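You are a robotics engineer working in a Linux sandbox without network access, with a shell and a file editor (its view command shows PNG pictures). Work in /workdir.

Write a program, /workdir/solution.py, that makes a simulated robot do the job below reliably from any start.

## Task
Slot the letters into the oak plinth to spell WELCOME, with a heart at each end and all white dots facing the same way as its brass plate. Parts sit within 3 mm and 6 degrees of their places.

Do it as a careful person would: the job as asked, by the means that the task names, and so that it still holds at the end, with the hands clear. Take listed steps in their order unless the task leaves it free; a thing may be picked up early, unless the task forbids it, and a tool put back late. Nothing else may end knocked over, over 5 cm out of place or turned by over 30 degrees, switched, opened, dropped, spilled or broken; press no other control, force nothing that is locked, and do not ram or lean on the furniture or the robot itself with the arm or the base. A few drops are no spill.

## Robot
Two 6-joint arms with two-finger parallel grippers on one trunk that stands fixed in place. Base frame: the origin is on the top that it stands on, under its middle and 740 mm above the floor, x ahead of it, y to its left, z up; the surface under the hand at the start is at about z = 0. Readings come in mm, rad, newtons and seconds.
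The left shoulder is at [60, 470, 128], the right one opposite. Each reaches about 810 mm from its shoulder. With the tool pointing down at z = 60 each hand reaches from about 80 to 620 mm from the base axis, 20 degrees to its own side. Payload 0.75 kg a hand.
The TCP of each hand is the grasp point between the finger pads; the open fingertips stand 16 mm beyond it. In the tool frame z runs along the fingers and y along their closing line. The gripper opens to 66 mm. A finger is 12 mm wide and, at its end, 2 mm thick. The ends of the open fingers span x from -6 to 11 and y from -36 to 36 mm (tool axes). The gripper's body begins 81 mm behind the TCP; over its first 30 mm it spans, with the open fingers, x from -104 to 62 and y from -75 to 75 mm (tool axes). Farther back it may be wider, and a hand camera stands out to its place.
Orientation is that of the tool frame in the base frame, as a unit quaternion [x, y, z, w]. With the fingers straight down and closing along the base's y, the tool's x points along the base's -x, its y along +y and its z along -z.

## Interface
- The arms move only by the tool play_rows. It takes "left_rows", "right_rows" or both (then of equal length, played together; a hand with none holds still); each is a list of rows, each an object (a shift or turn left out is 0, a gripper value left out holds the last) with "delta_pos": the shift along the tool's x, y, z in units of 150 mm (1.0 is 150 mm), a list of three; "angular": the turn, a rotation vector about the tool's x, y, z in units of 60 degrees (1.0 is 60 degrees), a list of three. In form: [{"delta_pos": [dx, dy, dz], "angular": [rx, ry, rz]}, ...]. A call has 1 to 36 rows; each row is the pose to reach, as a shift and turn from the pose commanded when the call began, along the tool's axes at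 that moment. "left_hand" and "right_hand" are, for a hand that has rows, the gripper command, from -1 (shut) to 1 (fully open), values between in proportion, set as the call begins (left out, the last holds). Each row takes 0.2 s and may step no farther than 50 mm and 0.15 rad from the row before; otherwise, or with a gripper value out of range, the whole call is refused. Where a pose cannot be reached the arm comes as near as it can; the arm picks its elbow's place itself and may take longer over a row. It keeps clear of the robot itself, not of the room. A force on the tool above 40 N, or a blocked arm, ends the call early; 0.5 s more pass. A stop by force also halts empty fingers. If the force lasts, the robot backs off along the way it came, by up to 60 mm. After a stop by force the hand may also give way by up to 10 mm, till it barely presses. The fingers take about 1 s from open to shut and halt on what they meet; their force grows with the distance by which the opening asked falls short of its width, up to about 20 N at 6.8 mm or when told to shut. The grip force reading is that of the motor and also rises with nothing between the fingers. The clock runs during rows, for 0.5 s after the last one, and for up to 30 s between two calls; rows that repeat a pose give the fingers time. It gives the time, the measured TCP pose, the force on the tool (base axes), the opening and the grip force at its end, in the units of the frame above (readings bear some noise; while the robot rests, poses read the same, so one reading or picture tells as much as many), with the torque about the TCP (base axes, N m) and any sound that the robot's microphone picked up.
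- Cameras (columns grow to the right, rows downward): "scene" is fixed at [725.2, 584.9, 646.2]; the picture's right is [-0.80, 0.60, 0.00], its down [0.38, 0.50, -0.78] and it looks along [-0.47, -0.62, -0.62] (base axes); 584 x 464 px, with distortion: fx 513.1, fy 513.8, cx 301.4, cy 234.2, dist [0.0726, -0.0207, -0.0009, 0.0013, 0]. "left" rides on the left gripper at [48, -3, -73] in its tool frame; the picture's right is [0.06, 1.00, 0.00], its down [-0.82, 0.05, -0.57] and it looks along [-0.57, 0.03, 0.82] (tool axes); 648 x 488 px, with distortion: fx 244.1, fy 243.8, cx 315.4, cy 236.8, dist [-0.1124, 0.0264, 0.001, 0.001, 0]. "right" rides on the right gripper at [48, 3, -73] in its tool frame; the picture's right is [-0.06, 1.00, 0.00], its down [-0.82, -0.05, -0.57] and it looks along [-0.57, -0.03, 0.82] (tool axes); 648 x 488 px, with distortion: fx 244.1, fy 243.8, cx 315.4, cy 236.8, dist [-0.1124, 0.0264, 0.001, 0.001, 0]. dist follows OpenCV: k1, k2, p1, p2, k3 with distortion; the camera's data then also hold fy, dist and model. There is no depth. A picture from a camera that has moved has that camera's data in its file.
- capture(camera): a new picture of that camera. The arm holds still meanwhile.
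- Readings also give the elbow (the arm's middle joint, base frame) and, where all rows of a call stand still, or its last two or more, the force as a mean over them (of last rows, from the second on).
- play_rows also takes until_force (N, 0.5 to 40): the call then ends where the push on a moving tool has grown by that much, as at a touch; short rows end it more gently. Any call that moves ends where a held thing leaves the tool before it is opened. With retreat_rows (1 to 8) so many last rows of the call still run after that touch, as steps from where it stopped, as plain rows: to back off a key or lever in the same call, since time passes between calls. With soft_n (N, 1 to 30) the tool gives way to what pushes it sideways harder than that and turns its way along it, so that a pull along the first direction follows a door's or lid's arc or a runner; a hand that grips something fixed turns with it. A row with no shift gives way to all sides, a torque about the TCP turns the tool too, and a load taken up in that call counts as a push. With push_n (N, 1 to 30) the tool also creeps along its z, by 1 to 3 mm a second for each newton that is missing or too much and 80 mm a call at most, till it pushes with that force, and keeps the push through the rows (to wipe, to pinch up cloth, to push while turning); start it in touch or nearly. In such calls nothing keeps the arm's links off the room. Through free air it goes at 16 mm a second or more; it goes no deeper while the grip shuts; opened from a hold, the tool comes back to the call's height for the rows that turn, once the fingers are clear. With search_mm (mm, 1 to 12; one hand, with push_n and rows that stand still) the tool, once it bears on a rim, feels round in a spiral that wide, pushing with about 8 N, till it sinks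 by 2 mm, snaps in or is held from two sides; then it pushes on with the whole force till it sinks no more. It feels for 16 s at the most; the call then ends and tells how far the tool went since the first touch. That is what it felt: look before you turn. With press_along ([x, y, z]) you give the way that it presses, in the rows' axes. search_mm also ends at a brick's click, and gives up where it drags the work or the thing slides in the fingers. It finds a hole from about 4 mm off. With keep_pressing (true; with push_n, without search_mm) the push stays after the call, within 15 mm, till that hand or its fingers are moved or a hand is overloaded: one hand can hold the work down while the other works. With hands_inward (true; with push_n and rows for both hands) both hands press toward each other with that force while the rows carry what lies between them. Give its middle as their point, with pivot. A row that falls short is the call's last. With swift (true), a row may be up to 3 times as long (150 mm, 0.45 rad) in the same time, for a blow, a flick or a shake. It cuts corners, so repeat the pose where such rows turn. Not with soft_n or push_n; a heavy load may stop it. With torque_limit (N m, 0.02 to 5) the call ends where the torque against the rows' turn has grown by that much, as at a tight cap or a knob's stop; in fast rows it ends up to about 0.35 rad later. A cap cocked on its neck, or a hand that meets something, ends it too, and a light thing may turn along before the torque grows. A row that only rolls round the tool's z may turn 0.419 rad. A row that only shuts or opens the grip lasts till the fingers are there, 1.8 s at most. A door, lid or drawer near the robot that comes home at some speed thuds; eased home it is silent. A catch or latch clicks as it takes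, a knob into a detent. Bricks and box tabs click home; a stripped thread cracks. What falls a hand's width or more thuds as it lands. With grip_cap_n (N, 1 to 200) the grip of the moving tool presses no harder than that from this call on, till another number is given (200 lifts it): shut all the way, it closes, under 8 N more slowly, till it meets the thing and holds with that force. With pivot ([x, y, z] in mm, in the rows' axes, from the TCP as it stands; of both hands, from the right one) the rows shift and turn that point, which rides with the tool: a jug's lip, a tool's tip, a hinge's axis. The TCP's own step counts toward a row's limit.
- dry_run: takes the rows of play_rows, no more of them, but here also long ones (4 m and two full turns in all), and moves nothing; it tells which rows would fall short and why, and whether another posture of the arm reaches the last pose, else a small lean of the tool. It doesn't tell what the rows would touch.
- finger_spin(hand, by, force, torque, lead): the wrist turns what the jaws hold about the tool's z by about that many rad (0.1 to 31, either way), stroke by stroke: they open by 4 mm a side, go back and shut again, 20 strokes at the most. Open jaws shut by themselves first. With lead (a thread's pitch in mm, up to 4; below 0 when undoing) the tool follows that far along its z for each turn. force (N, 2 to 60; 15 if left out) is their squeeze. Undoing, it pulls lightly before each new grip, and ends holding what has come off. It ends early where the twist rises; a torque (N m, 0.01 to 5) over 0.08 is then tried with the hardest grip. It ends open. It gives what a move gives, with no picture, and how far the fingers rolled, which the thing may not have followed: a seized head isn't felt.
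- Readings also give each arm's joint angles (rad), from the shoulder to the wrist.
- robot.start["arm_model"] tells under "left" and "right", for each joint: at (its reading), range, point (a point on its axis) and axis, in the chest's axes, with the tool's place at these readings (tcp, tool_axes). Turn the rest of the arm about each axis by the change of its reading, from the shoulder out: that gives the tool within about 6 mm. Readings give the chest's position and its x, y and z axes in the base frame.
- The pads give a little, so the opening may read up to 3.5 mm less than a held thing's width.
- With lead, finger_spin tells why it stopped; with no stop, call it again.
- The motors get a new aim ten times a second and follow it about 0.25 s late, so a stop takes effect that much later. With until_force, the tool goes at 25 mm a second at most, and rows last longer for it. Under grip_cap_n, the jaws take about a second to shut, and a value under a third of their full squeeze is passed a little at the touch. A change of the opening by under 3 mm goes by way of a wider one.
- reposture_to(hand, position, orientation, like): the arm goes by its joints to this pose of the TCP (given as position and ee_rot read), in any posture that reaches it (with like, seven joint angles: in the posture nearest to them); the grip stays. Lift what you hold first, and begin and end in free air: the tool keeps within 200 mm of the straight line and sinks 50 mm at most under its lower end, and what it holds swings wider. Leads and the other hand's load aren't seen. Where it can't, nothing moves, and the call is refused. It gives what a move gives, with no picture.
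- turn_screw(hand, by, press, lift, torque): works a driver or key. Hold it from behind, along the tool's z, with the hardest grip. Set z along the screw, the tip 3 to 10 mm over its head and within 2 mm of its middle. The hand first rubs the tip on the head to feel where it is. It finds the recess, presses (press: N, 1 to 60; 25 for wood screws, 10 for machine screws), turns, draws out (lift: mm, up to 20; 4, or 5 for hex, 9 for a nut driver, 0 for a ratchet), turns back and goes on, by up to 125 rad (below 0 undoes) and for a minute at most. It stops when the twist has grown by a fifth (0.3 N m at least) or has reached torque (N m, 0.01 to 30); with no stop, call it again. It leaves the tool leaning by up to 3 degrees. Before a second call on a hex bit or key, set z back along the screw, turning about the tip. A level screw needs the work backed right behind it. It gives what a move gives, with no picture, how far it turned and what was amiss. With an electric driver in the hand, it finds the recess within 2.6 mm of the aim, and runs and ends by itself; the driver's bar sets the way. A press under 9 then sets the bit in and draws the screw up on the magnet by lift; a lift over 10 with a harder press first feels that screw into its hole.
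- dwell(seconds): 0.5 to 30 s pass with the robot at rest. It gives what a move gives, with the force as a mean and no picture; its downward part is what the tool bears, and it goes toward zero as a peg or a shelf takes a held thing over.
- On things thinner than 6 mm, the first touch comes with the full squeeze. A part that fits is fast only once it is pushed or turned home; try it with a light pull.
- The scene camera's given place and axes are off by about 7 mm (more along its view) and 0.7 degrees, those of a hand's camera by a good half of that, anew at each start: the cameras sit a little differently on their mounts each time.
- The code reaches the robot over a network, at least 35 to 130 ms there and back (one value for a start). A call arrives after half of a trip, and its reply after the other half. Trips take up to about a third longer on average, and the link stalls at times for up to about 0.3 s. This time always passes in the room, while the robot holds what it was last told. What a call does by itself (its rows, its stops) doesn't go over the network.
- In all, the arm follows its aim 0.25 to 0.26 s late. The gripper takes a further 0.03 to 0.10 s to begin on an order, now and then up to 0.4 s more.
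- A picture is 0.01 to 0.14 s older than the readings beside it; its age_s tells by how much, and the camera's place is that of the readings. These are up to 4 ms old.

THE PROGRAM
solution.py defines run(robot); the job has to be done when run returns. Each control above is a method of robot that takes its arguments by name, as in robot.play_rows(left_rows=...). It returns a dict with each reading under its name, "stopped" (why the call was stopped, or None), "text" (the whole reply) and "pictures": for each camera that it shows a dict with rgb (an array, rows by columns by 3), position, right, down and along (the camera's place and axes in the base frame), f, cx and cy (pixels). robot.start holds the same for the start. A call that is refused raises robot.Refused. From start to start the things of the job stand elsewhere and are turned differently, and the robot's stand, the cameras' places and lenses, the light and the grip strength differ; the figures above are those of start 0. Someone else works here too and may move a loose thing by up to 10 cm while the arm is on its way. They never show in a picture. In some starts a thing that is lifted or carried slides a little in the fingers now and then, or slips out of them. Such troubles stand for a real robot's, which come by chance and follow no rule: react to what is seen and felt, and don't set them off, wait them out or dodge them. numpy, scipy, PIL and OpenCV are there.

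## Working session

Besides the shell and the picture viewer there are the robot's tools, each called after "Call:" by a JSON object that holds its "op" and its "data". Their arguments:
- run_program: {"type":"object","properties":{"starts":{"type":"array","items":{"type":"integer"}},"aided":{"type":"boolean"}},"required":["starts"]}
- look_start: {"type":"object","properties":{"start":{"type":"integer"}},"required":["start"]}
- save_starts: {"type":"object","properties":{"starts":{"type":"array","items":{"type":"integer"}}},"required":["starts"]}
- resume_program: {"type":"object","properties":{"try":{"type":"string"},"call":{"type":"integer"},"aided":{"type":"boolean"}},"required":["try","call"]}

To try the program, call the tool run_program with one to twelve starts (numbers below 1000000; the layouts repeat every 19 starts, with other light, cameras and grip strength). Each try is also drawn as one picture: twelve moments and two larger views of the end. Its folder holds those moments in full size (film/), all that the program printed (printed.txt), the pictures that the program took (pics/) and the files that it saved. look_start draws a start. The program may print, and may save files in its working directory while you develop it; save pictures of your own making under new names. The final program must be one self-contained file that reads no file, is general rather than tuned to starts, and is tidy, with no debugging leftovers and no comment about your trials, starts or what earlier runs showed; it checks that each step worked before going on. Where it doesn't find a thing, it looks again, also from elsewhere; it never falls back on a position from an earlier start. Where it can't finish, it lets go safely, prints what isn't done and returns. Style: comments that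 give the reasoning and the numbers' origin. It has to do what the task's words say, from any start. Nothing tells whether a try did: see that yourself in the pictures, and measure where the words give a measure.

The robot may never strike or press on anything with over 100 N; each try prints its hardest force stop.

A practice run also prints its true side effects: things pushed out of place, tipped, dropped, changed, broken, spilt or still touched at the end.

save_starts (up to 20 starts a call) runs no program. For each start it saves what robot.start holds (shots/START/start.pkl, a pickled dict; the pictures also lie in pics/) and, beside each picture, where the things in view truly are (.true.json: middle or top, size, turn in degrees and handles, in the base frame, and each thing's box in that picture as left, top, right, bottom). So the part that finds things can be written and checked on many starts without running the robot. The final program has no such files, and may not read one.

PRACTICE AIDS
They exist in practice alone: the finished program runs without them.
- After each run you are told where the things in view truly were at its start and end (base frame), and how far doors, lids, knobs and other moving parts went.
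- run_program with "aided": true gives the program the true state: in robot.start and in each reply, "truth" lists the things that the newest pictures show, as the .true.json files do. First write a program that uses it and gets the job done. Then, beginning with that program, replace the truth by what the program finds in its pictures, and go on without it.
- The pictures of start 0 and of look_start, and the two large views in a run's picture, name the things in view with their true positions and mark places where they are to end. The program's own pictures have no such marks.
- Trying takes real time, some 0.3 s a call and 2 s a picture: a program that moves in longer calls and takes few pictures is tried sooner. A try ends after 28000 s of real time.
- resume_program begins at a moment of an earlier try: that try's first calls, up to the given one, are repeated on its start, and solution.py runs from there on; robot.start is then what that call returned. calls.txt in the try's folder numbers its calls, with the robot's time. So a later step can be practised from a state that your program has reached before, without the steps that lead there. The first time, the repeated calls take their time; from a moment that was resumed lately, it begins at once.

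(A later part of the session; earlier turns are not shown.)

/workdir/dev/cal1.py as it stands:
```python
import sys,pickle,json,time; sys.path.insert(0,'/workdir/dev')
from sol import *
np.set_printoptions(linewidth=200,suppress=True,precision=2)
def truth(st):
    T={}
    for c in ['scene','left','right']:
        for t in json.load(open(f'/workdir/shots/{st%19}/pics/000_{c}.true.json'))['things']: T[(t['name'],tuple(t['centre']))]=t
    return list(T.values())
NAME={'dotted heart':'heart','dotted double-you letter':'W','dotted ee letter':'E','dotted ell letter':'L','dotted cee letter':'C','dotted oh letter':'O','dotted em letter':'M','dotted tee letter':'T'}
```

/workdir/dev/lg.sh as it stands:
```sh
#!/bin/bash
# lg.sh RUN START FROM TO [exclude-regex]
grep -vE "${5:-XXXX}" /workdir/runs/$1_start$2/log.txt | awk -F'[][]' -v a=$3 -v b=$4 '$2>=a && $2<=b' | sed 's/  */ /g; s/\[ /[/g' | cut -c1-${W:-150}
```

```bash
cd /workdir; cat src/86*.py src/88*.py
```

```text
# Tool poses (x, y, z, yaw, tilt in degrees) from which the right hand's camera covers its half of the
# table from several sides, with the arm inside the table's edges.  The left hand mirrors them.
SURVEY = [(400, -250, 220, 90, 0), (180, -370, 180, 75, -15), (310, -490, 160, 105, 0), (480, -500, 200, 105, 0),
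          (450, -220, 200, 135, -45), (250, 10, 220, 75, -30), (160, -270, 200, 15, 15), (400, -180, 200, 0, 0),
          (380, -410, 200, -90, 0), (390, -380, 160, 0, -45)]


def listed_tool(hand, x, y, z, yaw, tilt):
    """A pose that is listed for the right hand, for either hand."""
    return aimed_tool(MIRROR[hand] * yaw, tilt, (x, MIRROR[hand] * y, z))


class Scout(Mover):
    """Finds the things and keeps track of them."""

    def __init__(self, robot):
        super().__init__(robot)
        self.bars = make_bars()
        self.plinth = self.bars[0]
        self.surveys = 0
        self.plate_found = False
        # In how many more pictures the bars may fail to show; below 0 they have to be found anew.
        self.trusted = 0

    def picture(self, camera):
        picture = self.robot.capture(camera=camera)["pictures"][camera]
        if camera == "scene":
            view = View(camera, picture)
        else:
            view = View(camera, picture, self.arms[camera].q)
            view.mask_fingers(self.cal.eye(camera), self.arms[camera].opening)
        self.cal.place(view)
        return view

    def align(self, view):
        """Brings a hand's picture into line with the bars; False if they don't show where they should."""
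        if self.hold:
            self.hold.part.pose = self.tool(self.hold.hand) @ inverse(self.hold.grasp.tool)
        view.mask_parts(self.parts)
        with self.parts_riding():
            return self.cal.absorb(view)

    def look(self, hand):
        view = self.picture(hand)
        if not self.align(view):
            self.trusted -= 1
            if self.trusted < 0:
                raise Setback("the plinth or a holder is no longer where it was")
        return view

    @contextmanager
    def parts_riding(self):
        """Meanwhile the parts that sit in a bar go where that bar goes."""
        riders = [(part, bar, inverse(bar.pose) @ part.pose) for bar in self.cal.bars for part in self.parts
                  if bar.holds(part)]
        yield
        for part, bar, at in riders:
            part.pose = bar.pose @ at

    def find_bars_again(self):
        """Finds the bars anew in the scene camera's picture, with the arms out of its way."""
        if self.working:
            self.park(self.working)
        view = self.picture("scene")
        with self.parts_riding():
            self.place_bars([view], 5.0)
            self.cal.tie(view, swing=False)
        # If they haven't moved after all, a shadow may go on hiding them from the next few pictures.
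        self.trusted = 3

    def survey(self):
        """Looks over the whole table, and finds the calibration, the bars and the parts from that."""
        # Each further survey looks from a little elsewhere.
        shift, turn = [(0, 0), (30, 12), (15, -12)][self.surveys % 3]
        self.surveys += 1
        for hand in HANDS:
            self.park(hand)
            self.open(hand, FULL_OPENING)
        views = [self.picture("scene")]
        for hand, (x, y, z, yaw, tilt) in itertools.product(HANDS, SURVEY):
            q = backward(hand, listed_tool(hand, x, y, z + shift, yaw + turn, tilt))
            if not turn or strain(q) < np.inf and Paths(self.cal, hand, [], [FULL_OPENING]).room(q) > 10:
                self.travel(hand, q)
                views.append(self.picture(hand))
        with self.parts_riding():
            self.calibrate(views)
        self.update_parts(views[1:])
        if not self.plate_found:
            self.find_plate(views)

    def calibrate(self, views):
        # The scene camera is the better known one at first; the hands' views are hung on what it shows.
        self.place_bars(views[:1], 25.0)
        tied = [view for view in views if self.cal.tie(view, swing=view is not views[0])]
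        self.place_bars(tied or views, 5.0)
        if len(self.cal.bars) < len(self.bars):
            raise Setback("the plinth and the two holders were not all found")
        for view in views[1:]:
            view.mask_fingers(self.cal.eye(view.camera), view.opening)
        self.cal.reopen()
        self.cal.commit(self.cal.fit(views, (6, 4, 3, 2)))

    def place_bars(self, views, doubt):
        """Puts the bars where the views show them.  Known ones stay the same way round, and the holders apart."""
        spots = find_bars(self.bars, views)

        def shifts(order):
            return sum(np.linalg.norm(bar.pose[:2, 3] - spot[:2]) for bar, spot in zip(self.bars, order)
                       if spot is not None and bar.pose is not None)

        for bar, spot in zip(self.bars, min(spots, [spots[0], spots[2], spots[1]], key=shifts)):
            if spot is not None:
                if bar.pose is not None:
                    spot[2] = heading(bar.pose) + wrap(2 * (spot[2] - heading(bar.pose))) / 2
                self.cal.put_bar(bar, spot, doubt)

    def update_parts(self, views):
        """Drops the parts that the views show to be gone, and adds those that are new in them."""
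        self.parts = [part for part in self.parts if not any(self.gone(part, view) for view in views)]
        found = find_parts(views, self.cal.bars, self.parts)
        self.parts += found
        for part in found:
            for view in views:
                self.weigh_dots(part, view)

    def weigh_dots(self, part, view):
        part.look_for_dots(view, self.cal.bars, [other for other in self.parts if other is not part])

    def viewpoint(self, target, azimuth, elevation, distance, swings):
        """The hand and joints that come nearest to seeing a target from that way and distance, or None."""
        turns = np.array([aimed_tool(yaw, tilt) for yaw in range(0, 360, 20) for tilt in (0, -20, 20, -40, 40, -55)])
        found = []
        for hand, swing, rise, farther in itertools.product(HANDS, swings, (0, -10, 12, 24), (1, 1.25)):
            way = rot_z(azimuth + swing * DEG) @ rot_y(-elevation - rise * DEG)[:, 0]
            tools = pose(at=target + farther * distance * way) @ turns @ pose(at=-self.cal.eye(hand)[:3, 3])
            x, y, z = (-way @ tools[:, :3, :3]).T
            ahead, aside = np.arctan2(-x, z) / DEG, np.abs(np.arcsin(y)) / DEG
            # The picture is clear up to 24 degrees towards the fingers, and farther on between them.
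            shown = (ahead > 0) & (ahead < np.where(aside < 6, 42, 24)) & (aside < 32)
            high = (tools[:, 2, :3] @ OUTPOSTS.T + tools[:, 2, 3:]).min(1) > CRUISE - 5
            joints = self.cal.joints(hand, tools)
            costs = (strain(joints) + (swing / 20) ** 2 + (rise / 12) ** 2 + 4 * (farther - 1) + (aside / 30) ** 2
                     + np.abs(joints - self.arms[hand].q).max(1) / 4 + (hand != self.working) / 2)
            found += [(costs[k], hand, joints[k]) for k in np.flatnonzero(shown & high & (costs < np.inf))]
        for _, hand, q in sorted(found, key=lambda option: option[0])[:200]:
            paths = Paths(self.cal, hand, self.things(), [FULL_OPENING])
            if paths.room(q) > 15 and paths.route(self.arms[hand].q, q):
                return hand, q
        return None

    def look_at(self, target, azimuth, elevation=45 * DEG, distance=235.0, swings=(0, -20, 20, -40, 40)):
        """A list with the view from about there; empty if no hand gets near it."""
        found = self.viewpoint(target, azimuth, elevation, distance, swings)
        if not found:
            return []
        hand, q = found
        self.travel(hand, q)
        self.open(hand, FULL_OPENING)
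        return [self.look(hand)]

    def find_plate(self, views):
        """Turns the plinth's frame so that the plate is on its -y side."""
        plinth = self.plinth
        evidence = sum(plate_evidence(view, self.cal.bars, plinth, self.parts) for view in views)
        for way in (-90, 90, -60, 120, -120, 60):
            if abs(evidence) > 1.5:
                break
            for view in self.look_at(plinth.pose[:3, 3] + 15 * UP, heading(plinth.pose) + way * DEG, 42 * DEG, 280.0):
                evidence += plate_evidence(view, self.cal.bars, plinth, self.parts)
        if evidence < 0:
            self.cal.put_bar(plinth, np.r_[plinth.pose[:2, 3], heading(plinth.pose) + np.pi], 0.0)
        self.plate_found = abs(evidence) > 0.3

    def find_dots(self, part):
        """Looks at a symmetric part's faces until it is plain which of them has the dots."""
        normal = part.pose[:3, 1] * (1 if part.pose[2, 1] > 0 else -1)
        for turn, elevation in ((0, 42), (180, 42), (25, 55), (205, 55)):
            if part.sure > 0.6:
                break
            elevation = max(elevation * DEG, min(np.arcsin(min(normal[2], 1)), 70 * DEG))
            for view in self.look_at(part.middle(), np.arctan2(normal[1], normal[0]) + turn * DEG, elevation):
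                self.weigh_dots(part, view)

    def well_seen(self, part, view):
        return (np.linalg.norm(part.middle() - view.pose[:3, 3]) < 400
                and in_sight(view, self.cal.bars, apply(part.pose, part.shape.paint_points)).mean() > 0.7)

    def gone(self, part, view):
        """Whether a view shows the table where a part's paint should be."""
        points = apply(part.pose, part.shape.paint_points)
        points = points[in_sight(view, self.cal.bars, points)]
        return self.well_seen(part, view) and np.mean(view.kind_at(view.project(points)) > WOODEN) < 0.5

    def look_round(self, spot):
        return [view for way in (0, 90, 180, 270) for view in self.look_at(spot, way * DEG, 58 * DEG, 270.0)]

    def search(self, spot):
        """Brings the list of parts round a spot up to date."""
        self.update_parts(self.look_round(np.r_[spot[:2], 20.0]))

    def remeasure(self, part):
        """Fits a part to views from all round, as a single view can't tell height from distance."""
        views = self.look_round(part.middle())
        at, share = fit_part(part.shape, part.pose, views, self.cal.bars, ANY_WAY, (8, 5, 3, 2))
        if share > 0.6:
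            part.pose = at


# The tenon waits this high over its socket, or over the table, for the last picture.
HOVER = 8.0
# Where the right hand shows a part, and where it looks at one that the left shows (as in SURVEY): the
# camera is then 270 mm from the part's face, and the grippers are 70 mm apart.
SHOW, WATCH = (300, -80, 200, 0, 0), (300, -78, 272, 90, -50)


class Handler(Scout):
    """Picks the parts up and puts them down."""

    def __init__(self, robot):
        super().__init__(robot)
        # Spots where a part was last known to be, and has to be sought.
        self.leads = []

    def forget(self, part):
        self.parts.remove(part)
        self.leads.append(part.middle())

    def lose(self, part, why):
        self.forget(part)
        raise Setback(f"the {part.shape.name} {why}")

    def check_parts(self, view):
        for part in self.parts:
            if self.gone(part, view):
                self.lose(part, "is no longer where it was")

    def locate(self, part, view, least=0.5):
        """Fits a part anew to a close view, which must show at least that share of its rim."""
        at, share = fit_part(part.shape, part.pose, [view], self.cal.bars, AT_REST, (8, 5, 3, 2))
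        if share < least:
            self.lose(part, "doesn't look as expected")
        part.pose = at

    def pick(self, part, step):
        hand, grasp, arm = step.hand, step.grasp, self.arms[step.hand]
        self.open(hand, step.opening)
        self.travel(hand, self.shaft(hand, part.pose @ grasp.tool, part)[0])
        view = self.look(hand)
        self.check_parts(view)
        self.locate(part, view)
        goal = part.pose @ grasp.tool
        arm.follow(self.shaft(hand, goal, part), 20.0)
        self.settle(hand, goal, PAD)
        arm.fingers(0.0)
        if not self.has_width(hand, grasp):
            arm.fingers(step.opening)
            self.lose(part, "is not between the fingers")
        for bar in self.cal.bars:
            self.cal.loosen(bar, 1.0 * bar.holds(part))
        self.hold = Hold(hand, part, grasp.as_closed(inverse(part.pose) @ self.tool(hand)))
        self.note_hold(self.look(hand))
        self.glide(hand, shifted(self.tool(hand), UP * STRAIGHT), 8.0)

    def has_width(self, hand, grasp):
        # The pads give by up to 3.5 mm.
        return -5 < self.arms[hand].opening - grasp.width < 2.5

    def note_hold(self, view):
        self.hold = self.hold._replace(look=fit_held(self.hold.part.shape, self.hold.grasp, [view], self.cal.bars))

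    def check_hold(self):
        """Follows a small slide of the part in the fingers; a large one is a setback.

        The hand's own camera sees the part edge on, which tells a change better than the pose itself.
        """
        hand, part, grasp, (before, share_before) = self.hold
        view = self.look(hand)
        now, share = fit_held(part.shape, grasp, [view], self.cal.bars)
        change = now.tool @ inverse(before.tool)
        ends = np.array([(0, 0, 0), apply(grasp.tool, PAD)])
        slide = np.linalg.norm(apply(change, ends) - ends, axis=1).max()
        # A fit that has missed a large slide finds less of the rim; a good one keeps 80 % or more of it.
        if not self.has_width(hand, grasp) or slide > 8 or share < 0.75 * share_before:
            raise Setback(f"the {part.shape.name} has slid in the fingers")
        if slide > 1.8:
            self.hold = Hold(hand, part, grasp.moved_to(change @ grasp.tool))
            self.note_hold(view)

    def measure_hold(self):
        """Shows the held part to the other hand's camera, and finds the grasp from both hands' pictures."""
        hand, part, grasp, _ = self.hold
        viewer = other(hand)
        self.travel(hand, self.cal.joints(hand, listed_tool(hand, *SHOW)))
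        self.open(viewer, FULL_OPENING)
        self.arms[viewer].follow([self.cal.joints(viewer, listed_tool(viewer, *WATCH))])
        views = [self.picture(hand), self.picture(viewer)]
        self.arms[viewer].follow([PARK])
        for view in views:
            self.align(view)
        self.hold = Hold(hand, part, seek_held(part.shape, grasp, views)[0])
        self.note_hold(views[0])

    def put(self, step):
        hand, part = self.hold[:2]
        arm = self.arms[hand]

        def place():
            # Each picture betters the plinth's pose.
            return self.plinth.seat(step.socket) if step.seats else step.to

        def above(height):
            return shifted(place(), UP * height) @ self.hold.grasp.tool

        def height():
            return (self.tool(hand) @ inverse(self.hold.grasp.tool))[2, 3] - place()[2, 3]

        rim = SOCKET_DEPTH if step.seats else 0.0
        self.travel(hand, self.shaft(hand, above(0), short=rim + HOVER)[0])
        self.check_hold()
        arm.follow(self.shaft(hand, above(0), short=rim + HOVER), 20.0)
        self.check_hold()
        self.glide(hand, above(rim + 3), 4.0)
        if step.seats:
            self.settle(hand, above(rim + 3), inverse(self.hold.grasp.tool)[:3, 3])
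            # Should the tenon catch on the rim, the soft arm presses with about 1 N for each mm that it is held back.
            self.glide(hand, above(rim - 9), 4.0, learn=False)
            if height() > rim - 5:
                self.wiggle(hand, above(rim - 9))
            if height() > rim - 5:
                arm.feel_for_hole()
            self.cal.loosen(self.plinth, 1.0)
        for _ in range(2):
            if height() > 1.0:
                self.glide(hand, shifted(self.tool(hand), -UP * min(height() + 1, 10)), 4.0, learn=False)
        self.check_hold()
        if height() > SOCKET_DEPTH / 2:
            raise Setback(f"the {part.shape.name} doesn't go down")
        part.pose, self.hold = place(), None
        arm.fingers(step.opening)
        self.rise(hand, 20.0)
        # On the table a part may rock onto another side, which lowers its share only a little.
        self.locate(part, self.look(hand), 0.5 if step.seats else 0.85)

    def drag(self, part, step):
        """Presses the shut fingertips on a lying part and draws it along.  It then has to be found anew."""
        hand, arm = step.hand, self.arms[step.hand]
        start, end = (at @ step.grasp.tool for at in (part.pose, step.to))
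        self.open(hand, 0.0)
        path = self.shaft(hand, start, part)
        self.travel(hand, path[0])
        arm.follow(path, 20.0)
        # 6 mm too deep makes about 6 N.
        track = np.array([shifted(between(start, end, share), -6 * UP) for share in np.linspace(0, 1, 12)])
        part.pose = step.to
        self.forget(part)
        arm.follow(self.cal.joints(hand, track), 5.0, learn=False)
        self.rise(hand, 20.0)
```

```bash
cd /workdir; cat src/90*.py src/84*.py src/74*.py
```

```text
# A fit to a picture that shows next to nothing may break down, which is a setback like any other.
MISHAPS = (Setback, ValueError, cv2.error)


class Job(Handler):
    """Decides what to do next, until the word stands."""

    # A job takes about 14 steps.
    MOST_TURNS, MOST_SURVEYS = 100, 5

    def __init__(self, robot):
        super().__init__(robot)
        # The step under way, and how often it has been tried with the present grasp.
        self.step, self.tries = None, 0
        self.failures = []
        # How many parts two surveys have failed to find.
        self.given_up = 0

    def seated(self, k):
        return next((part for part in self.parts if part.shape.name == WORD[k]
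                     and np.all(np.array(gap(part.pose, self.plinth.seat(k))) < (3, 6 * DEG))), None)

    def missing(self):
        return (Counter(WORD + (SPARE,)) - Counter(part.shape.name for part in self.parts)).total()

    def tasks(self):
        """The open sockets, the hardest to reach first, each with the part that is to go there."""
        done = [self.seated(k) for k in range(len(WORD))]
        pairs = []
        for name in sorted(set(WORD)):
            sockets = [k for k in range(len(WORD)) if WORD[k] == name and not done[k]]
            loose = [part for part in self.parts if part.shape.name == name and part not in done]
            pairs += min((list(zip(sockets, order)) for order in itertools.permutations(loose)),
                         key=lambda match: sum(gap(self.plinth.seat(k), part.pose)[0] ** 2 for k, part in match))
        return sorted(pairs, key=lambda pair: -min(np.linalg.norm(self.plinth.seat(pair[0])[:3, 3] - shoulder)
                                                   for shoulder in SHOULDER.values()))

    def planner(self, k, part, finger_gap):
        failures = [step for step in self.failures if step.socket == k]
        return Planner(self.cal, self.arms, self.things(part), part, finger_gap, failures)

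    def plan(self, k, part):
        held = self.hold and (self.hold.hand, self.hold.grasp)
        for finger_gap in (WIDE_GAP, NARROW_GAP):
            planner = self.planner(k, part, finger_gap)
            step = planner.next_step(self.plinth.seat(k), held, regrasp=bool(held) and self.tries >= 3)
            if step and not (held and self.tries >= 5):
                return step._replace(socket=k)
        step = held and planner.last_resort(*held)
        return step and step._replace(socket=k)

    def move_a_part(self):
        """Takes one part a step on; False if none can be taken."""
        tasks = self.tasks()
        while tasks:
            k, part = tasks.pop(0)
            if gap(part.pose, self.plinth.seat(k))[0] < 12:
                self.remeasure(part)
            self.find_dots(part)
            if self.seated(k):
                return True
            self.step, self.tries = self.plan(k, part), 0
            if self.step:
                self.pick(part, self.step)
                self.put(self.step)
                return True
            # Its neighbours may be in the way, so they come first.
            tasks.sort(key=lambda task: np.linalg.norm(task[1].middle() - part.middle()))
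        return False

    def drag_a_part(self):
        """Draws a part that no hand can take out into the open; False if there is no such part or no way."""
        for k, part in self.tasks():
            step = self.planner(k, part, NARROW_GAP).drag()
            if step:
                # Should the part stay where it is, the next try goes another way.
                self.failures.append(step._replace(socket=k))
                self.drag(part, step)
                return True
        return False

    def get_clear(self):
        """Gets the arms into free air after a setback."""
        for hand, arm in self.arms.items():
            if hand == self.working:
                self.rise(hand, 20.0)
                arm.sync()
            elif np.abs(arm.q - PARK).max() > 0.2:
                arm.sync()
                arm.follow([PARK])

    def recover(self, setback):
        """Gets clear, finds bars that have been moved, and puts down what is still in the hand."""
        self.get_clear()
        if self.trusted < 0:
            self.find_bars_again()
        if not self.hold:
            return
        hand, part, grasp, _ = self.hold
        if not self.has_width(hand, grasp):
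            part.pose = self.tool(hand) @ inverse(grasp.tool)
            self.open(hand, FULL_OPENING)
            self.hold = None
            self.lose(part, "has slipped out")
        self.tries += 1
        if not isinstance(setback, NoWay):
            self.measure_hold()
        self.step = self.plan(self.step.socket, part) or self.step
        self.put(self.step)

    def inspect(self):
        """Looks the finished word over from the side; False if a part then turns out not to be seated."""
        unseen = [self.seated(k) for k in (1, 4, 7, 0, 2, 3, 5, 6, 8)]
        while unseen:
            target = unseen[0]
            views = (self.look_at(target.middle(), heading(self.plinth.pose) - np.pi / 2, swings=(0, -20, 20))
                     or self.look_at(target.middle(), heading(self.plinth.pose) + np.pi / 2, swings=(0, -20, 20)))
            for view, part in itertools.product(views, list(unseen)):
                if self.well_seen(part, view):
                    self.locate(part, view)
                    self.weigh_dots(part, view)
                    unseen.remove(part)
            unseen = [part for part in unseen if part is not target]
        return not self.open_sockets()

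    def advance(self):
        """Does the next thing; False when there is nothing more that can be done."""
        if self.leads:
            self.search(self.leads.pop())
        elif self.missing() > self.given_up and self.surveys < self.MOST_SURVEYS:
            self.survey()
            self.given_up = self.missing() if self.surveys > 1 else 0
        elif self.move_a_part() or self.drag_a_part():
            pass
        elif not self.open_sockets():
            return not self.inspect()
        elif self.surveys < self.MOST_SURVEYS:
            self.survey()
        else:
            return False
        return True

    def open_sockets(self):
        return [k for k in range(len(WORD)) if not self.seated(k)]

    def work(self):
        for arm in self.arms.values():
            arm.sync()
        upset = None
        for _ in range(self.MOST_TURNS):
            try:
                if upset:
                    self.recover(upset)
                    upset = None
                elif not self.advance():
                    return
            except MISHAPS as setback:
                print(f"Setback: {setback}.")
                upset = setback
                if self.step:
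                    self.failures.append(self.step)

    def let_go(self):
        """Lowers a part that is still held until it touches the table at a free spot, and opens the hand."""
        hand, part, grasp, _ = self.hold
        step = self.planner(None, part, NARROW_GAP).last_resort(hand, grasp)
        goal = step.to @ grasp.tool if step else self.tool(hand)
        self.travel(hand, self.paths(hand).ascent(self.cal.joints(hand, goal))[0][-1])
        self.glide(hand, goal, 8.0)
        self.open(hand, FULL_OPENING)
        self.hold = None

    def finish(self):
        """Leaves the hands empty and clear, and tells what isn't done."""
        for _ in range(3):
            try:
                self.get_clear()
                if self.hold:
                    self.let_go()
                if self.working:
                    self.park(self.working)
                break
            except MISHAPS as setback:
                print(f"Setback: {setback}.")
        left = [f"{WORD[k]} (socket {k + 1})" for k in self.open_sockets()]
        print("Not done: " + ", ".join(left) + " not seated." if left else "Done: all nine parts are seated.")


def run(robot):
    job = Job(robot)
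    job.work()
    job.finish()
# ---------------------------------------------------------------------------
# The robot at work: moving, looking, and handling the parts
# ---------------------------------------------------------------------------

# look: what fit_held made of the grasp when that was last known, to compare later pictures with.
Hold = namedtuple("Hold", "hand part grasp look", defaults=[None])


class Mover:
    """Moves one arm at a time among the known things; the other one waits at its own side."""

    def __init__(self, robot):
        self.robot = robot
        self.arms = {hand: Arm(robot, hand) for hand in HANDS}
        self.cal = Calibration(robot.start)
        self.parts = []
        self.hold = None
        self.working = None

    def things(self, but=None):
        return self.cal.bars + [part for part in self.parts if part is not but]

    def tool(self, hand):
        return self.cal.tool(hand, self.arms[hand].q)

    def paths(self, hand, but=None):
        openings = [self.arms[hand].opening]
        if self.hold and self.hold.hand == hand:
            load = apply(inverse(self.hold.grasp.tool), self.hold.part.shape.edge_at[::3])
            return Paths(self.cal, hand, self.things(self.hold.part), openings, load)
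        return Paths(self.cal, hand, self.things(but), openings)

    def travel(self, hand, goal):
        if self.working not in (None, hand):
            self.park(self.working)
        self.working = hand
        legs = self.paths(hand).route(self.arms[hand].q, goal)
        if not legs:
            raise NoWay(f"there is no clear way for the {hand} arm")
        # A call for each leg keeps the lagging arm from cutting the corners.
        for leg in legs:
            if leg:
                self.arms[hand].follow(leg)

    def park(self, hand):
        self.travel(hand, PARK)
        self.working = None

    def open(self, hand, opening):
        if abs(self.arms[hand].opening - opening) > 1.5:
            self.arms[hand].fingers(opening)

    def glide(self, hand, goal, step, learn=True):
        """Takes the tool along a straight line, by step (mm) a row."""
        start = self.tool(hand)
        shares = np.linspace(0, 1, int(gap(start, goal)[0] / 8) + 2)[1:]
        path = self.cal.joints(hand, np.array([between(start, goal, share) for share in shares]))
        if np.isnan(path).any():
            raise NoWay("the place is out of reach")
        self.arms[hand].follow(path, step, learn)

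    def wiggle(self, hand, goal):
        """Circles closely round a goal, which frees the joints from their friction so that a bevel can guide them."""
        turns = np.linspace(0, 1, 19)[1:]
        offsets = [2.5 * min(4 * turn, 1, 4 - 4 * turn) * rot_z(3 * np.pi * turn)[0] for turn in turns]
        self.arms[hand].follow(self.cal.joints(hand, np.array([shifted(goal, by) for by in offsets])), 6.0, learn=False)

    def shaft(self, hand, tool, but=None, short=0.0):
        """The way down from the cruising height towards a tool pose, ending so many mm short of it."""
        paths = self.paths(hand, but)
        q, end = self.cal.joints(hand, np.array([tool, shifted(tool, UP * short)]))
        # The plan has left some room to spare, as no grasp comes out just as planned.
        if not strain(q) < np.inf or np.isnan(end).any() or paths.shaft_room(q, True, STRAIGHT - 20) < MARGIN / 3:
            raise NoWay("the way down is not clear")
        return paths.ascent(end)[0][::-1]

    def settle(self, hand, goal, point):
        """Corrects the arm until a point of the tool's frame is where the goal has it."""
        # A move ends within about 1.5 mm; more corrections don't better that.
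        for tolerance in (1.5, 2.0, 2.5, 5.0):
            if np.linalg.norm(apply(goal, point) - apply(self.tool(hand), point)) < tolerance:
                return
            self.glide(hand, goal, 6.0)
        raise Setback("something is in the hand's way")

    def rise(self, hand, step=45.0):
        path = self.paths(hand).ascent(self.arms[hand].q)[0]
        if len(path) > 1:
            self.arms[hand].follow(path[1:], step)


# ---------------------------------------------------------------------------
# Measuring how a part sits in the fingers
# ---------------------------------------------------------------------------

# In the tool's axes: between the fingers a part can slide and swing, but hardly more.
IN_HAND = spread_of(2.5, 0.5, 2.5, 1.0, 4.0, 1.5)


def fit_held(shape, grasp, views, bars):
    """The grasp that the views show, the first being the hand's own, and the share of the rim that they show."""
    tool = views[0].pose @ inverse(views[0].eye)
    at = tool @ inverse(grasp.tool)
    spread = adjoint(shifted(tool @ pose(at=PAD), -apply(at, shape.middle))) @ IN_HAND
    at, share = fit_part(shape, at, views, bars, spread, (10, 6, 4, 3, 3, 2))
    return grasp.moved_to(inverse(at) @ tool), share


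def edge_scores(shape, at, shifts, view, slopes):
    """For each shift of a held part: the number of its edge points that lie on steps in a view, less those that don't."""
    _, rim, points, _, normals = visible_edges(shape, at, view, [])
    pixels = view.lens(points + (shifts @ view.pose[:3, :3])[:, None])
    slope = sample(slopes, pixels)
    across = slope[..., :3] * normals[:, :1] + slope[..., 3:] * normals[:, 1:]
    # A plain edge changes the colour by 6 or more a pixel.  A rim against another letter changes only the shade.
    strength = np.maximum(rim * -(across @ TINT[shape.colour]) / 6,
                          np.minimum(np.linalg.norm(across, axis=-1) / 6, 1 - 0.3 * rim))
    return ((2 * strength.clip(0, 1) - 1) * view.inside(pixels)).sum(1)


def seek_held(shape, grasp, views):
    """Like fit_held, for a part that may have slid and swung far."""
    tool = views[0].pose @ inverse(views[0].eye)
    pad = tool @ pose(at=PAD)
    slopes = [np.dstack(np.gradient(cv2.GaussianBlur(view.rgb.astype(np.float32), (0, 0), 1.2), axis=(1, 0)))
              for view in views]

    def scores(at, shifts):
        return sum(edge_scores(shape, at, shifts, *pair) for pair in zip(views, slopes))

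    steps = np.arange(-30, 31, 1.5)
    slides = np.array([(x, 0, z) for x in steps for z in steps if np.hypot(x, z) <= 30]) @ pad[:3, :3].T
    found = []
    for swing in np.arange(-100, 101, 4) * DEG:
        at = pad @ pose(rot_y(swing)) @ inverse(grasp.tool @ pose(at=PAD))
        # The pads are still on the part.
        shifts = slides[shape.clearance(apply(inverse(at), pad[:3, 3] - slides)) < 6]
        worth = scores(at, shifts)
        found.append((worth.max(), inverse(shifted(at, shifts[worth.argmax()])) @ tool))
    fits = [fit_held(shape, grasp.moved_to(guess), views, []) for _, guess in sorted(found, key=lambda f: -f[0])[:6]]
    return max(fits, key=lambda fit: scores(tool @ inverse(fit[0].tool), np.zeros((1, 3)))[0])
```

```bash
cd /workdir; cat runs/021_start39/printed.txt | head -60; W=170 dev/lg.sh 021 39 0 180 | head -120; cat dev/sv.py
```

```text
Not done: E (socket 3) not seated.
[49] look right [(63, 63), (11, 11), (26, 26)] slack [-0.1 0. -0.1 -0. -0. 0. ]
[51] look right [(61, 61), (42, 45), (37, 37)] slack [0.1 -0.1 -0.1 -0. -0. -0. ]
[51] SURVEY ['[414.2 -116.3 0. ] yaw 93 up [0 0 100]', '[286.5 -349. 0. ] yaw 90 up [0 0 100]', '[284.4 80.9 0. ] yaw 90 up [0 0 100]']
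[51] E [222.8 -116. 0.2] yaw 105 up [-15 1 99] inf
[51] C [224.6 -173. -0.3] yaw 53 up [0 0 100] inf
[51] E [198.3 184.6 0.1] yaw 122 up [0 0 100] inf
[51] L [383.4 -430.2 0.4] yaw 60 up [1 0 100] inf
[51] M [363.4 -522.4 0.7] yaw -30 up [0 0 100] 0.2
[51] W [376.8 210. 0.4] yaw -104 up [0 0 100] 0.7
[51] T [215.9 -29.1 -0.7] yaw 95 up [-8 0 100] 0.4
[51] heart [334.7 -381.9 0.4] yaw 87 up [0 0 100] 0.5
[51] heart [284.5 1.1 6.2] yaw 90 up [0 0 100] 0.1
[91] SURVEY ['[414.2 -116.2 0. ] yaw 93 up [0 0 100]', '[286.5 -348.8 0. ] yaw 90 up [0 0 100]', '[284.4 81.1 0. ] yaw 90 up [0 0 100]']
[91] E [222.8 -116. 0.2] yaw 105 up [-15 1 99] inf
[91] C [224.6 -173. -0.3] yaw 53 up [0 0 100] inf
[91] E [198.3 184.6 0.1] yaw 122 up [0 0 100] inf
[91] L [383.4 -430.2 0.4] yaw 60 up [1 0 100] inf
[91] M [363.4 -522.4 0.7] yaw -30 up [0 0 100] 0.2
[91] W [376.8 210. 0.4] yaw -104 up [0 0 100] 0.7
[91] T [215.9 -29.1 -0.7] yaw 95 up [-8 0 100] 0.4
[91] heart [334.7 -381.9 0.4] yaw 87 up [0 0 100] 0.5
[91] heart [284.4 1.3 6.2] yaw 90 up [0 0 100] 0.1
[94] look right [(56, 56), (79, 87), (34, 34)] slack [0. -0. -0.1 -0. -0. -0. ]
[94] DOTS M 0.24 0.7
[94] PICK M->6 right A pad [-1. 0. 45.] x [1. 0. 0.3] lean 15>15 cost 1.3 SEAT
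[97] look right [(28, 28), (26, 26), (0, 0)] slack [-0.1 0.1 -0.1 -0. -0. 0. ]
[97] locate M [0.7 -0.2 0.2 0.1 -0.3 -0.1] share 0.97 TRUTH d [2.5 -3.8 0.4] dyaw -0.1 tilt 0 (est 0.6)
[99] glide miss [1.1 -0.6 0.1] ang 0.5 z 54.1 F [-3.4 1.2 0.1]
[101] look right [(7, 8), (10, 10), (0, 0)] slack [-0.1 0.1 -0.1 0. -0. -0. ]
[101] note [1.6 0. 0.3 0.5 -0.6 0.3] share 0.93 TRUTH d [2.4 -3.7 0.5] dyaw -0.5 tilt 0 (est 0.6)
[102] glide miss [-0.4 0.6 -0.1] ang 0.3 z 84.0 F [-0.6 0. -3.7]
[102] held 17.2 24.1 off plan [1.3 0. 0.2 0. 0.4 0. ]
[106] look right [(110, 110), (0, 0), (31, 31)] slack [-0. -0.1 -0. -0. 0.1 0. ]
[106] note [1.3 -0. 0.2 0.5 -0.4 0.3] share 0.94 TRUTH d [-0.8 -5.8 0.6] dyaw -0.1 tilt 1 (est 2.0)
[106] check* [-2.6 -0. -0.4 0. 1.9 -0. ] share 0.94/0.93 TRUTH d [-0.8 -5.8 0.6] dyaw -0.1 tilt 1 (est 2.0)
[108] look right [(64, 68), (0, 0), (19, 19)] slack [-0.1 -0.1 0.1 0. 0. 0. ]
[108] check [-0.1 0.1 -0.1 0.1 0.2 0. ] share 0.94/0.94 TRUTH d [-1. -5.9 1.3] dyaw -0.1 tilt 2 (est 0.2)
[109] glide miss [0.2 -0.4 -1.7] ang 0.2 z 84.7 F [2.1 1.6 2.5]
[110] glide miss [0.9 -0.8 -0.1] ang 0.3 z 86.4 F [-7. -9.2 -1.7]
[111] glide miss [1.3 0.1 7.9] ang 0.4 z 82.4 F [3.1 0.9 14.8]
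[112] WIGGLE [0.8 -0.6 0.4] F [-5.1 -5.9 0.6]
[113] glide miss [0.1 -0.2 2.7] ang 0.1 z 71.1 F [1.8 0.4 4.4]
[114] glide miss [-0.1 0.4 1.7] ang 0.1 z 70.1 F [-0.3 -2.8 5.6]
[115] look right [(47, 52), (0, 0), (17, 17)] slack [0.1 -0.1 -0. 0. 0. 0. ]
[115] note [0.9 0. 0.2 0.5 -0.1 0.3] share 0.94 TRUTH d [-0.3 -5.2 0.6] dyaw 0.3 tilt 1 (est 2.7)
[115] check* [-2.1 0.3 0.5 0.5 2.7 -0.1] share 0.94/0.94 TRUTH d [-0.3 -5.2 0.6] dyaw 0.3 tilt 1 (est 2.7)
[118] look right [(136, 136), (4, 4), (23, 23)] slack [0. 0.1 -0.2 -0. 0. -0. ]
[118] locate M [0.4 -0. 0.3 -0.1 0.1 0.3] share 0.96 TRUTH d [-0.1 -3.3 -0.2] dyaw -0.0 tilt 0 (est 0.1)
[118] PICK E->7 left A pad [-11. 0. 43.] x [1. 0. -0.3] lean 15>15 cost 1.2 SEAT
[122] look left [(89, 89), (0, 0), (59, 59)] slack [-0. -0. -0. -0. 0. -0.]
[122] locate E [-0. 0.1 0.2 -0. -0.1 0.2] share 0.88 TRUTH d [-1.8 -4.4 -0.2] dyaw -0.0 tilt 0 (est 0.1)
[124] glide miss [0.4 -0.4 -0.6] ang 0.1 z 52.1 F [-1.1 5.3 0. ]
[126] look left [(19, 21), (0, 0), (22, 23)] slack [0.1 0. -0.1 -0. 0. -0. ]
[126] note [-0. -0.7 -0.1 0. -0.3 -0.4] share 0.96 TRUTH d [-1.8 -4.2 -0.2] dyaw -0.0 tilt 0 (est 0.1)
[127] glide miss [-1.5 -0.5 -0.9] ang 0.4 z 81.3 F [-0.1 0.2 -4.3]
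[127] held 17.2 24.3 off plan [-0.4 0. 0.7 0. -0. 0. ]
[130] look left [(42, 42), (0, 0), (21, 21)] slack [-0.2 -0. 0.1 0. -0. -0. ]
[130] check [-0.1 -0.1 -0.2 0.1 -0. 0.3] share 0.90/0.96 TRUTH d [-1.4 -3.1 1.1] dyaw 0.6 tilt 0 (est 0.2)
[132] look left [(79, 79), (0, 0), (10, 10)] slack [-0.2 -0.1 -0.1 0. -0. -0. ]
[132] note [-0. -0.7 -0.3 0.1 -0.3 -0.4] share 0.93 TRUTH d [-1.2 -3.4 0.9] dyaw 0.4 tilt 3 (est 3.4)
[132] check* [-2.9 -0.1 -4. -0. 3.4 -0. ] share 0.93/0.96 TRUTH d [-1.2 -3.4 0.9] dyaw 0.4 tilt 3 (est 3.4)
[133] glide miss [0.3 1.1 -0.9] ang 0.2 z 87.3 F [-6.2 6.7 -1.9]
[134] glide miss [0.2 -0.1 -0.8] ang 0.2 z 75.4 F [1.7 0. 3.6]
[135] glide miss [-0.8 0.2 1.5] ang 0.1 z 71.6 F [2.6 -0.8 13.6]
[136] look left [(62, 62), (0, 0), (8, 8)] slack [-0.2 -0.1 0. 0. -0. -0. ]
[136] check [-0.1 0.2 0.1 0.2 0.1 0. ] share 0.95/0.93 TRUTH d [-0.4 -2.7 0.9] dyaw 0.7 tilt 0 (est 0.2)
[139] look left [(137, 137), (0, 0), (12, 12)] slack [0. -0.1 0.1 0. 0. 0. ]
[139] locate E [-0.6 0.7 0.1 -0. 0. -0.2] share 0.96 TRUTH d [-0.4 -3.1 -0.4] dyaw 0.5 tilt 0 (est 0.0)
[139] PICK C->4 right A pad [-17. 0. 43.] x [-1. 0. 0.] lean 0>0 cost 1.0 SEAT
[142] look right [(43, 43), (31, 39), (22, 22)] slack [-0.1 0. -0.1 0. -0. 0. ]
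[142] locate C [0. 0.3 0.3 0.1 0.2 0.6] share 0.96 TRUTH d [0.4 -4.7 -0.6] dyaw 0.4 tilt 0 (est 0.1)
[145] look right [(17, 17), (9, 12), (21, 21)] slack [-0.2 0.1 0. 0. -0. 0. ]
[145] note [-0.2 0.5 0.5 0.1 -0.1 -0.2] share 0.87 TRUTH d [0.6 -4.2 0.5] dyaw 0.7 tilt 0 (est 0.2)
[146] glide miss [-0.5 -0.1 -0.6] ang 0.2 z 79.5 F [-1.5 -0.3 -4. ]
[146] held 17.2 23.7 off plan [0.1 0. 1.9 0. 0.2 0. ]
[148] SETBACK INJECTED
[150] SETBACK the C has slipped out
[151] SEARCH [235.7 -165.9 171.3]
[153] look right [(62, 62), (34, 36), (65, 65)] slack [0.1 0.1 0.2 -0. -0. 0. ]
[155] look right [(40, 40), (79, 83), (27, 27)] slack [0. -0.1 -0. 0. 0. -0. ]
[157] look right [(71, 71), (90, 92), (58, 58)] slack [0. -0.1 -0.1 -0. 0. -0. ]
[159] look right [(62, 62), (53, 55), (19, 19)] slack [0.1 0.1 -0. 0. 0. 0. ]
[159] found [('C', '[209.3 -205.1 25. ] yaw -127 up [100 0 -3]', np.float64(inf)), ('O', '[287.1 -271.8 13.2] yaw -82 up [-7 2 100]', 0.0)] total 10
[161] look right [(54, 54), (76, 76), (1, 1)] slack [-0.1 -0.1 0.1 0. -0. 0. ]
[163] look right [(96, 100), (78, 78), (9, 9)] slack [-0.1 -0.1 -0.2 -0. -0. -0. ]
[165] look right [(59, 59), (77, 77), (0, 0)] slack [-0. -0.1 -0.2 0. -0. 0. ]
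[167] look right [(59, 59), (74, 74), (34, 34)] slack [0.1 0.2 -0.2 -0. -0. 0. ]
[167] DOTS O 0.0 0.42
[167] PICK O->5 right A pad [-17. 0. 45.] x [-1. 0. 0.] lean 4>0 cost 1.1 SEAT
[170] look right [(42, 42), (69, 69), (123, 123)] slack [-0.1 -0.2 -0.1 0. 0. -0. ]
[170] locate O [-1.3 0.8 -0. 0. 0. -8.1] share 0.54 TRUTH d [1.2 -11.1 6.5] dyaw 0.4 tilt 0 (est 4.1)
[173] SETBACK the O is not between the fingers
[175] SEARCH [286.2 -276.1 52.5]
[178] look right [(136, 136), (40, 40), (5, 5)] slack [0. 0.2 -0.3 0. -0. 0. ]
[180] look right [(65, 65), (82, 84), (48, 48)] slack [0. 0. -0.1 -0. -0. 0. ]
# sv.py RUN:START... : the first survey, replayed; errors against the truth
from bt import *
for a in sys.argv[1:]:
    run,st=a.split(':'); st=int(st); D=load(run,st); calls=sorted(D['caps']); t0=time.time()
    w=Scout(FakeRobot(D['start'])); cal=w.cal
    def view(c):
        cam,r,last=D['caps'][c]
        v=View(cam,with_rgb(r['pictures'][cam]),*(() if cam=='scene' else (np.array(last[cam+'_joint angles'])[REAL_JOINTS],)))
        if cam!='scene': v.mask_fingers(cal.eye(cam),last[cam+'_opening'])
        cal.place(v); return v
    V=[view(c) for c in calls[:21]]; w.calibrate(V); w.update_parts(V[1:])
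    T={(t['name'],tuple(np.round(np.array(t['centre'])/20))):t for c in calls[:21] for t in D['caps'][c][1]['truth'] if 'dotted' in t['name']}.values()
    E=[]
    for p in w.parts:
        t=min(T,key=lambda t:np.linalg.norm(p.middle()-t['centre'])); E.append((p,t,p.middle()-t['centre']))
    m=np.median([e[2] for e in E],0); out=[]
    for p,t,e in E:
        dy=wrap(heading(p.pose)-t['yaw']*DEG)/DEG if t['tilt']<10 else 0; dt=np.arccos(min(1,p.pose[2,2]))/DEG-t['tilt']
        if NAME[t['name']]!=p.shape.name or np.linalg.norm(e-m)>3 or abs(dy)>3 and (p.sure>.6 or abs(dy)<177) or abs(dt)>3: out.append(f'{p.shape.name} {(e-m).round(1)} dyaw {dy:.0f} dtilt {dt:.0f} sure {p.sure:.1f}')
    print(a,len(w.parts),'parts',round(time.time()-t0),'s',out,flush=True)
```

```bash
cd /workdir; cat dev/hooks.py dev/trace.py dev/replay.py; ls runs/021_start39 runs/021_start39/pics | head -30
```

```text
# ---- development only: record every call for replay, log the steps, keep states for resuming ----
import pickle as _pickle, time as _time, traceback as _tb, os as _os, functools as _ft
_LOG = open("log.txt", "w")
_REC = None
np.set_printoptions(linewidth=220, suppress=True, precision=1)


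def _say(*a):
    print(f"[{len(_REC.log)}]", *a, file=_LOG, flush=True)


class _Recorder:
    def __init__(self, robot):
        self._robot, self.start, self.Refused, self.log = robot, robot.start, robot.Refused, []

    def __getattr__(self, name):
        def call(**kw):
            try:
                r = getattr(self._robot, name)(**kw)
            except self.Refused as e:
                self.log.append((name, kw, e.args and str(e)))
                _say("REFUSED", name, e)
                raise
            keep = dict(r)
            keep["pictures"] = {c: {k: v for k, v in p.items() if k != "rgb"} for c, p in (r.get("pictures") or {}).items()}
            self.log.append((name, kw, keep))
            if r.get("stopped"):
                _say("STOPPED", r["stopped"])
            return r
        return call


exec(open("/workdir/dev/trace.py").read())
_run = run


def run(robot):
    global _REC
    _REC = rec = _Recorder(robot)
    t = _time.time()
    try:
        _run(rec)
    except Exception:
        _say("CRASH", _tb.format_exc())
        print("CRASH", _tb.format_exc()[-900:])
    _pickle.dump(dict(start=robot.start, log=rec.log, notes=_NOTES), open("rec.pkl", "wb"))
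    _say("END real", round(_time.time() - t))
    0 and print("real", round(_time.time() - t), "cpu", round(_time.process_time()), "calls", len(rec.log))
_NOTES = []
def _wrap(cls, name):
    def deco(f):
        old = getattr(cls, name)
        setattr(cls, name, lambda self, *a, **k: f(self, lambda: old(self, *a, **k), *a, **k))
    return deco
def _tw(t): return to_twist(t) * np.r_[1, 1, 1, [1 / DEG] * 3]
def _ps(at): return f"{at[:3,3]} yaw {heading(at)/DEG:.0f} up {np.round(at[2,:3]*100).astype(int)}"
def _truth(w, part):
    r = next((r for n, k, r in _REC.log[::-1] if n == "capture"), {})
    c = [t for t in r.get("truth") or [] if "dotted" in t["name"] and np.linalg.norm(part.middle() - t["centre"]) < 30]
    if not c: return ""
    t = min(c, key=lambda t: np.linalg.norm(part.middle() - t["centre"]))
    return f"TRUTH d {part.middle() - t['centre']} dyaw {wrap(heading(part.pose) - t['yaw']*DEG)/DEG:.1f} tilt {t['tilt']} (est {np.arccos(min(1,part.pose[2,2]))/DEG:.1f})"
def _note(kind, w, **kw):
    _NOTES.append(dict(kind=kind, call=len(_REC.log), x=w.cal.x.copy(), bars=[b.pose.copy() for b in w.cal.bars], parts=[(p.shape.name, p.pose.copy()) for p in w.parts], **kw))
@_wrap(Scout, "survey")
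def _(w, go, *a):
    go(); _say("SURVEY", [_ps(b.pose) for b in w.cal.bars])
    for p in w.parts: _say("   ", p.shape.name, _ps(p.pose), round(p.sure, 1))
@_wrap(Scout, "align")
def _(w, go, v):
    old = [b.pose for b in w.cal.bars]; ok = go(); w.last_view = v; hand = v.camera
    for a, b in zip(old, w.cal.bars):
        d = _tw(inverse(a) @ b.pose)[[0, 1, 5]]
        if np.abs(d * [1, 1, 4]).max() > 1.5: _say("  MOVED", b.number, d)
    _note("look", w, pose=v.pose.copy(), hand=hand, eye=w.cal.eye(hand), hold=w.hold and (w.hold.part.shape.name, w.hold.grasp.tool.copy(), w.hold.hand))
    _say("  look", hand, [tuple(map(int, np.sum(b.agreement(v), 1))) for b in w.cal.bars], "slack", v.slack * np.r_[1, 1, 1, [1 / DEG] * 3]); return ok
@_wrap(Scout, "search")
def _(w, go, spot):
    _say("SEARCH", spot); old = list(w.parts); go()
    _say("   found", [(p.shape.name, _ps(p.pose), round(p.sure, 1)) for p in w.parts if p not in old], "total", len(w.parts))
@_wrap(Scout, "remeasure")
def _(w, go, p):
    old = p.pose; go(); _say("REMEASURE", p.shape.name, _tw(inverse(old) @ p.pose), _truth(w, p))
@_wrap(Scout, "find_dots")
def _(w, go, p):
    s = p.sure; go()
    if s != p.sure: _say("DOTS", p.shape.name, round(s, 2), round(p.sure, 2))
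@_wrap(Handler, "pick")
def _(w, go, p, s):
    _say(f"PICK {p.shape.name}->{s.socket} {s.hand} {'A' if s.grasp.by_faces else 'B'} pad {apply(s.grasp.tool, PAD)} x {s.grasp.tool[:3,0]} lean {np.arccos(-(p.pose@s.grasp.tool)[2,2])/DEG:.0f}>{np.arccos(-(s.to@s.grasp.tool)[2,2])/DEG:.0f} cost {s.cost:.1f}", "SEAT" if s.seats else _ps(s.to))
    go(); a = w.arms[s.hand]; _say("  held", a.opening, a.grip, "off plan", _tw(inverse(s.grasp.tool) @ w.hold.grasp.tool))
@_wrap(Handler, "drag")
def _(w, go, p, s):
    _say(f"DRAG {p.shape.name} {s.hand} from {p.middle()} by {s.to[:3,3]-p.pose[:3,3]} lean {np.arccos(-(p.pose@s.grasp.tool)[2,2])/DEG:.0f}"); go()
    _say("  drag F", _REC.log[-2][2][s.hand + "_wrist_force"])
_DROP = float(open("/workdir/dev/DROP").read()) if _os.path.exists("/workdir/dev/DROP") else 0
_RNG, _DROPS = None, []
@_wrap(Mover, "travel")
def _(w, go, hand, goal):
    global _RNG
    _RNG = _RNG or np.random.default_rng(int(_os.getcwd().split("start")[-1]) if "start" in _os.getcwd() else 0)
    if w.hold and not w.tries and len(_DROPS) < 6 and _RNG.random() < _DROP:
        legs = w.paths(hand).route(w.arms[hand].q, goal)
        if legs:
            path = subdivide(hand, [w.arms[hand].q] + legs[0] + legs[1], 15.0); _DROPS.append(1)
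            w.arms[hand].follow(path[1:max(3, int(len(path) * _RNG.uniform(.2, 1.05)))]); w.arms[hand].fingers(60.0)
            raise Setback("INJECTED")
    go()
@_wrap(Handler, "locate")
def _(w, go, p, v, *a):
    old = p.pose.copy()
    try: go()
    finally: _say("  locate", p.shape.name, _tw(inverse(old) @ p.pose), "share %.2f" % fit_part(p.shape, p.pose, [v], w.cal.bars, AT_REST, (2,))[1], _truth(w, p))
_fh, _FITS = fit_held, []
def fit_held(shape, grasp, views, bars):
    _FITS.append(_fh(shape, grasp, views, bars)); return _FITS[-1]
def _held_truth(w):
    h = w.hold; h.part.pose = w.tool(h.hand) @ inverse(h.grasp.tool); return _truth(w, h.part)
@_wrap(Handler, "note_hold")
def _(w, go, *a):
    go(); h = w.hold; _say("  note", _tw(h.grasp.tool @ inverse(h.look[0].tool)), "share %.2f" % h.look[1], _held_truth(w))
@_wrap(Handler, "check_hold")
def _(w, go, *a):
    old = w.hold; del _FITS[:]
    try: go()
    finally: _FITS and _say("  check" + "*" * (w.hold is not old), _tw(old.look[0].tool @ inverse(_FITS[0][0].tool)), "share %.2f/%.2f" % (_FITS[0][1], old.look[1]), _held_truth(w))
    if _os.path.exists("/workdir/dev/FORCE") and not w.tries: raise Setback("forced")
@_wrap(Handler, "measure_hold")
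def _(w, go, *a):
    old = w.hold.grasp.tool; go(); _say("  MEASURED", _tw(old @ inverse(w.hold.grasp.tool)), "pad", apply(w.hold.grasp.tool, PAD))
@_wrap(Handler, "put")
def _(w, go, s):
    if w.tries: _say("PUT again", "SEAT" if s.seats else _ps(s.to), "cost %.1f" % s.cost)
    go()
@_wrap(Mover, "wiggle")
def _(w, go, hand, goal):
    go(); _say("  WIGGLE", w.tool(hand)[:3, 3] - goal[:3, 3], "F", w.arms[hand].force)
@_wrap(Scout, "find_bars_again")
def _(w, go):
    old = [b.pose for b in w.bars]; go(); _say("BARS", [_tw(inverse(a) @ b.pose)[[0, 1, 5]] for a, b in zip(old, w.bars)])
@_wrap(Arm, "feel_for_hole")
def _(a, go):
    go(); _say("  FEEL", [l[-60:] for l in _REC.log[-2][2]["text"].split("\n") if "touch" in l])
@_wrap(Mover, "glide")
def _(w, go, hand, goal, *a, **k):
    go(); t = w.tool(hand); _say("    glide miss", t[:3, 3] - goal[:3, 3], "ang %.1f" % (gap(t, goal)[1] / DEG), "z %.1f" % t[2, 3], "F", w.arms[hand].force)
_se = Setback.__init__
_COUNT = []
def _init(self, *a):
    _say("SETBACK", *a); _COUNT.append(1); Exception.__init__(self, *a)
    if len(_COUNT) > 40: raise RuntimeError("dev limit")
Setback.__init__ = _init
def print(*a, _p=print, **k):
    import sys
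    if not str(a[0]).startswith("Setback"): _p(*a, **k)
    elif not isinstance(sys.exc_info()[1], Setback): _say("MISHAP", _tb.format_exc())
from cal1 import *
import glob
from PIL import Image
def records(run,st):
    d=glob.glob(f'/workdir/runs/{run}_start{st}')[0]; D=pickle.load(open(d+'/rec.pkl','rb'))
    files=[f for f in sorted(glob.glob(d+'/pics/*.png'),key=lambda f:int(f.split('/')[-1].split('_')[0])) if not f.split('/')[-1].startswith('000_')]
    k=0
    for name,kw,r in D['log']:
        if isinstance(r,dict):
            for c,p in r['pictures'].items():
                assert files[k].endswith(c+'.png'),(files[k],c); p['file']=files[k]; k+=1
    return D
def with_rgb(p): return dict(p,rgb=np.array(Image.open(p['file']).convert('RGB')))
def views(D):
    last=D['start']; V=[]
    for name,kw,r in D['log']:
        if name=='capture':
            c=kw['camera']; V.append(View(c,with_rgb(r['pictures'][c]),*(() if c=='scene' else (np.array(last[c+'_joint angles'])[REAL_JOINTS],last[c+'_opening']))))
        elif isinstance(r,dict) and 'left_position' in r: last=r
    return V
runs/021_start39:
calls.txt
film
film.png
log.txt
pics
printed.txt
rec.pkl
solution.py

runs/021_start39/pics:
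000_left.json
000_left.png
000_right.json
000_right.png
000_scene.json
000_scene.png
006_scene.json
006_scene.png
008_right.json
008_right.png
011_right.json
011_right.png
013_right.json
013_right.png
016_right.json
016_right.png
018_right.json
018_right.png
021_right.json
```

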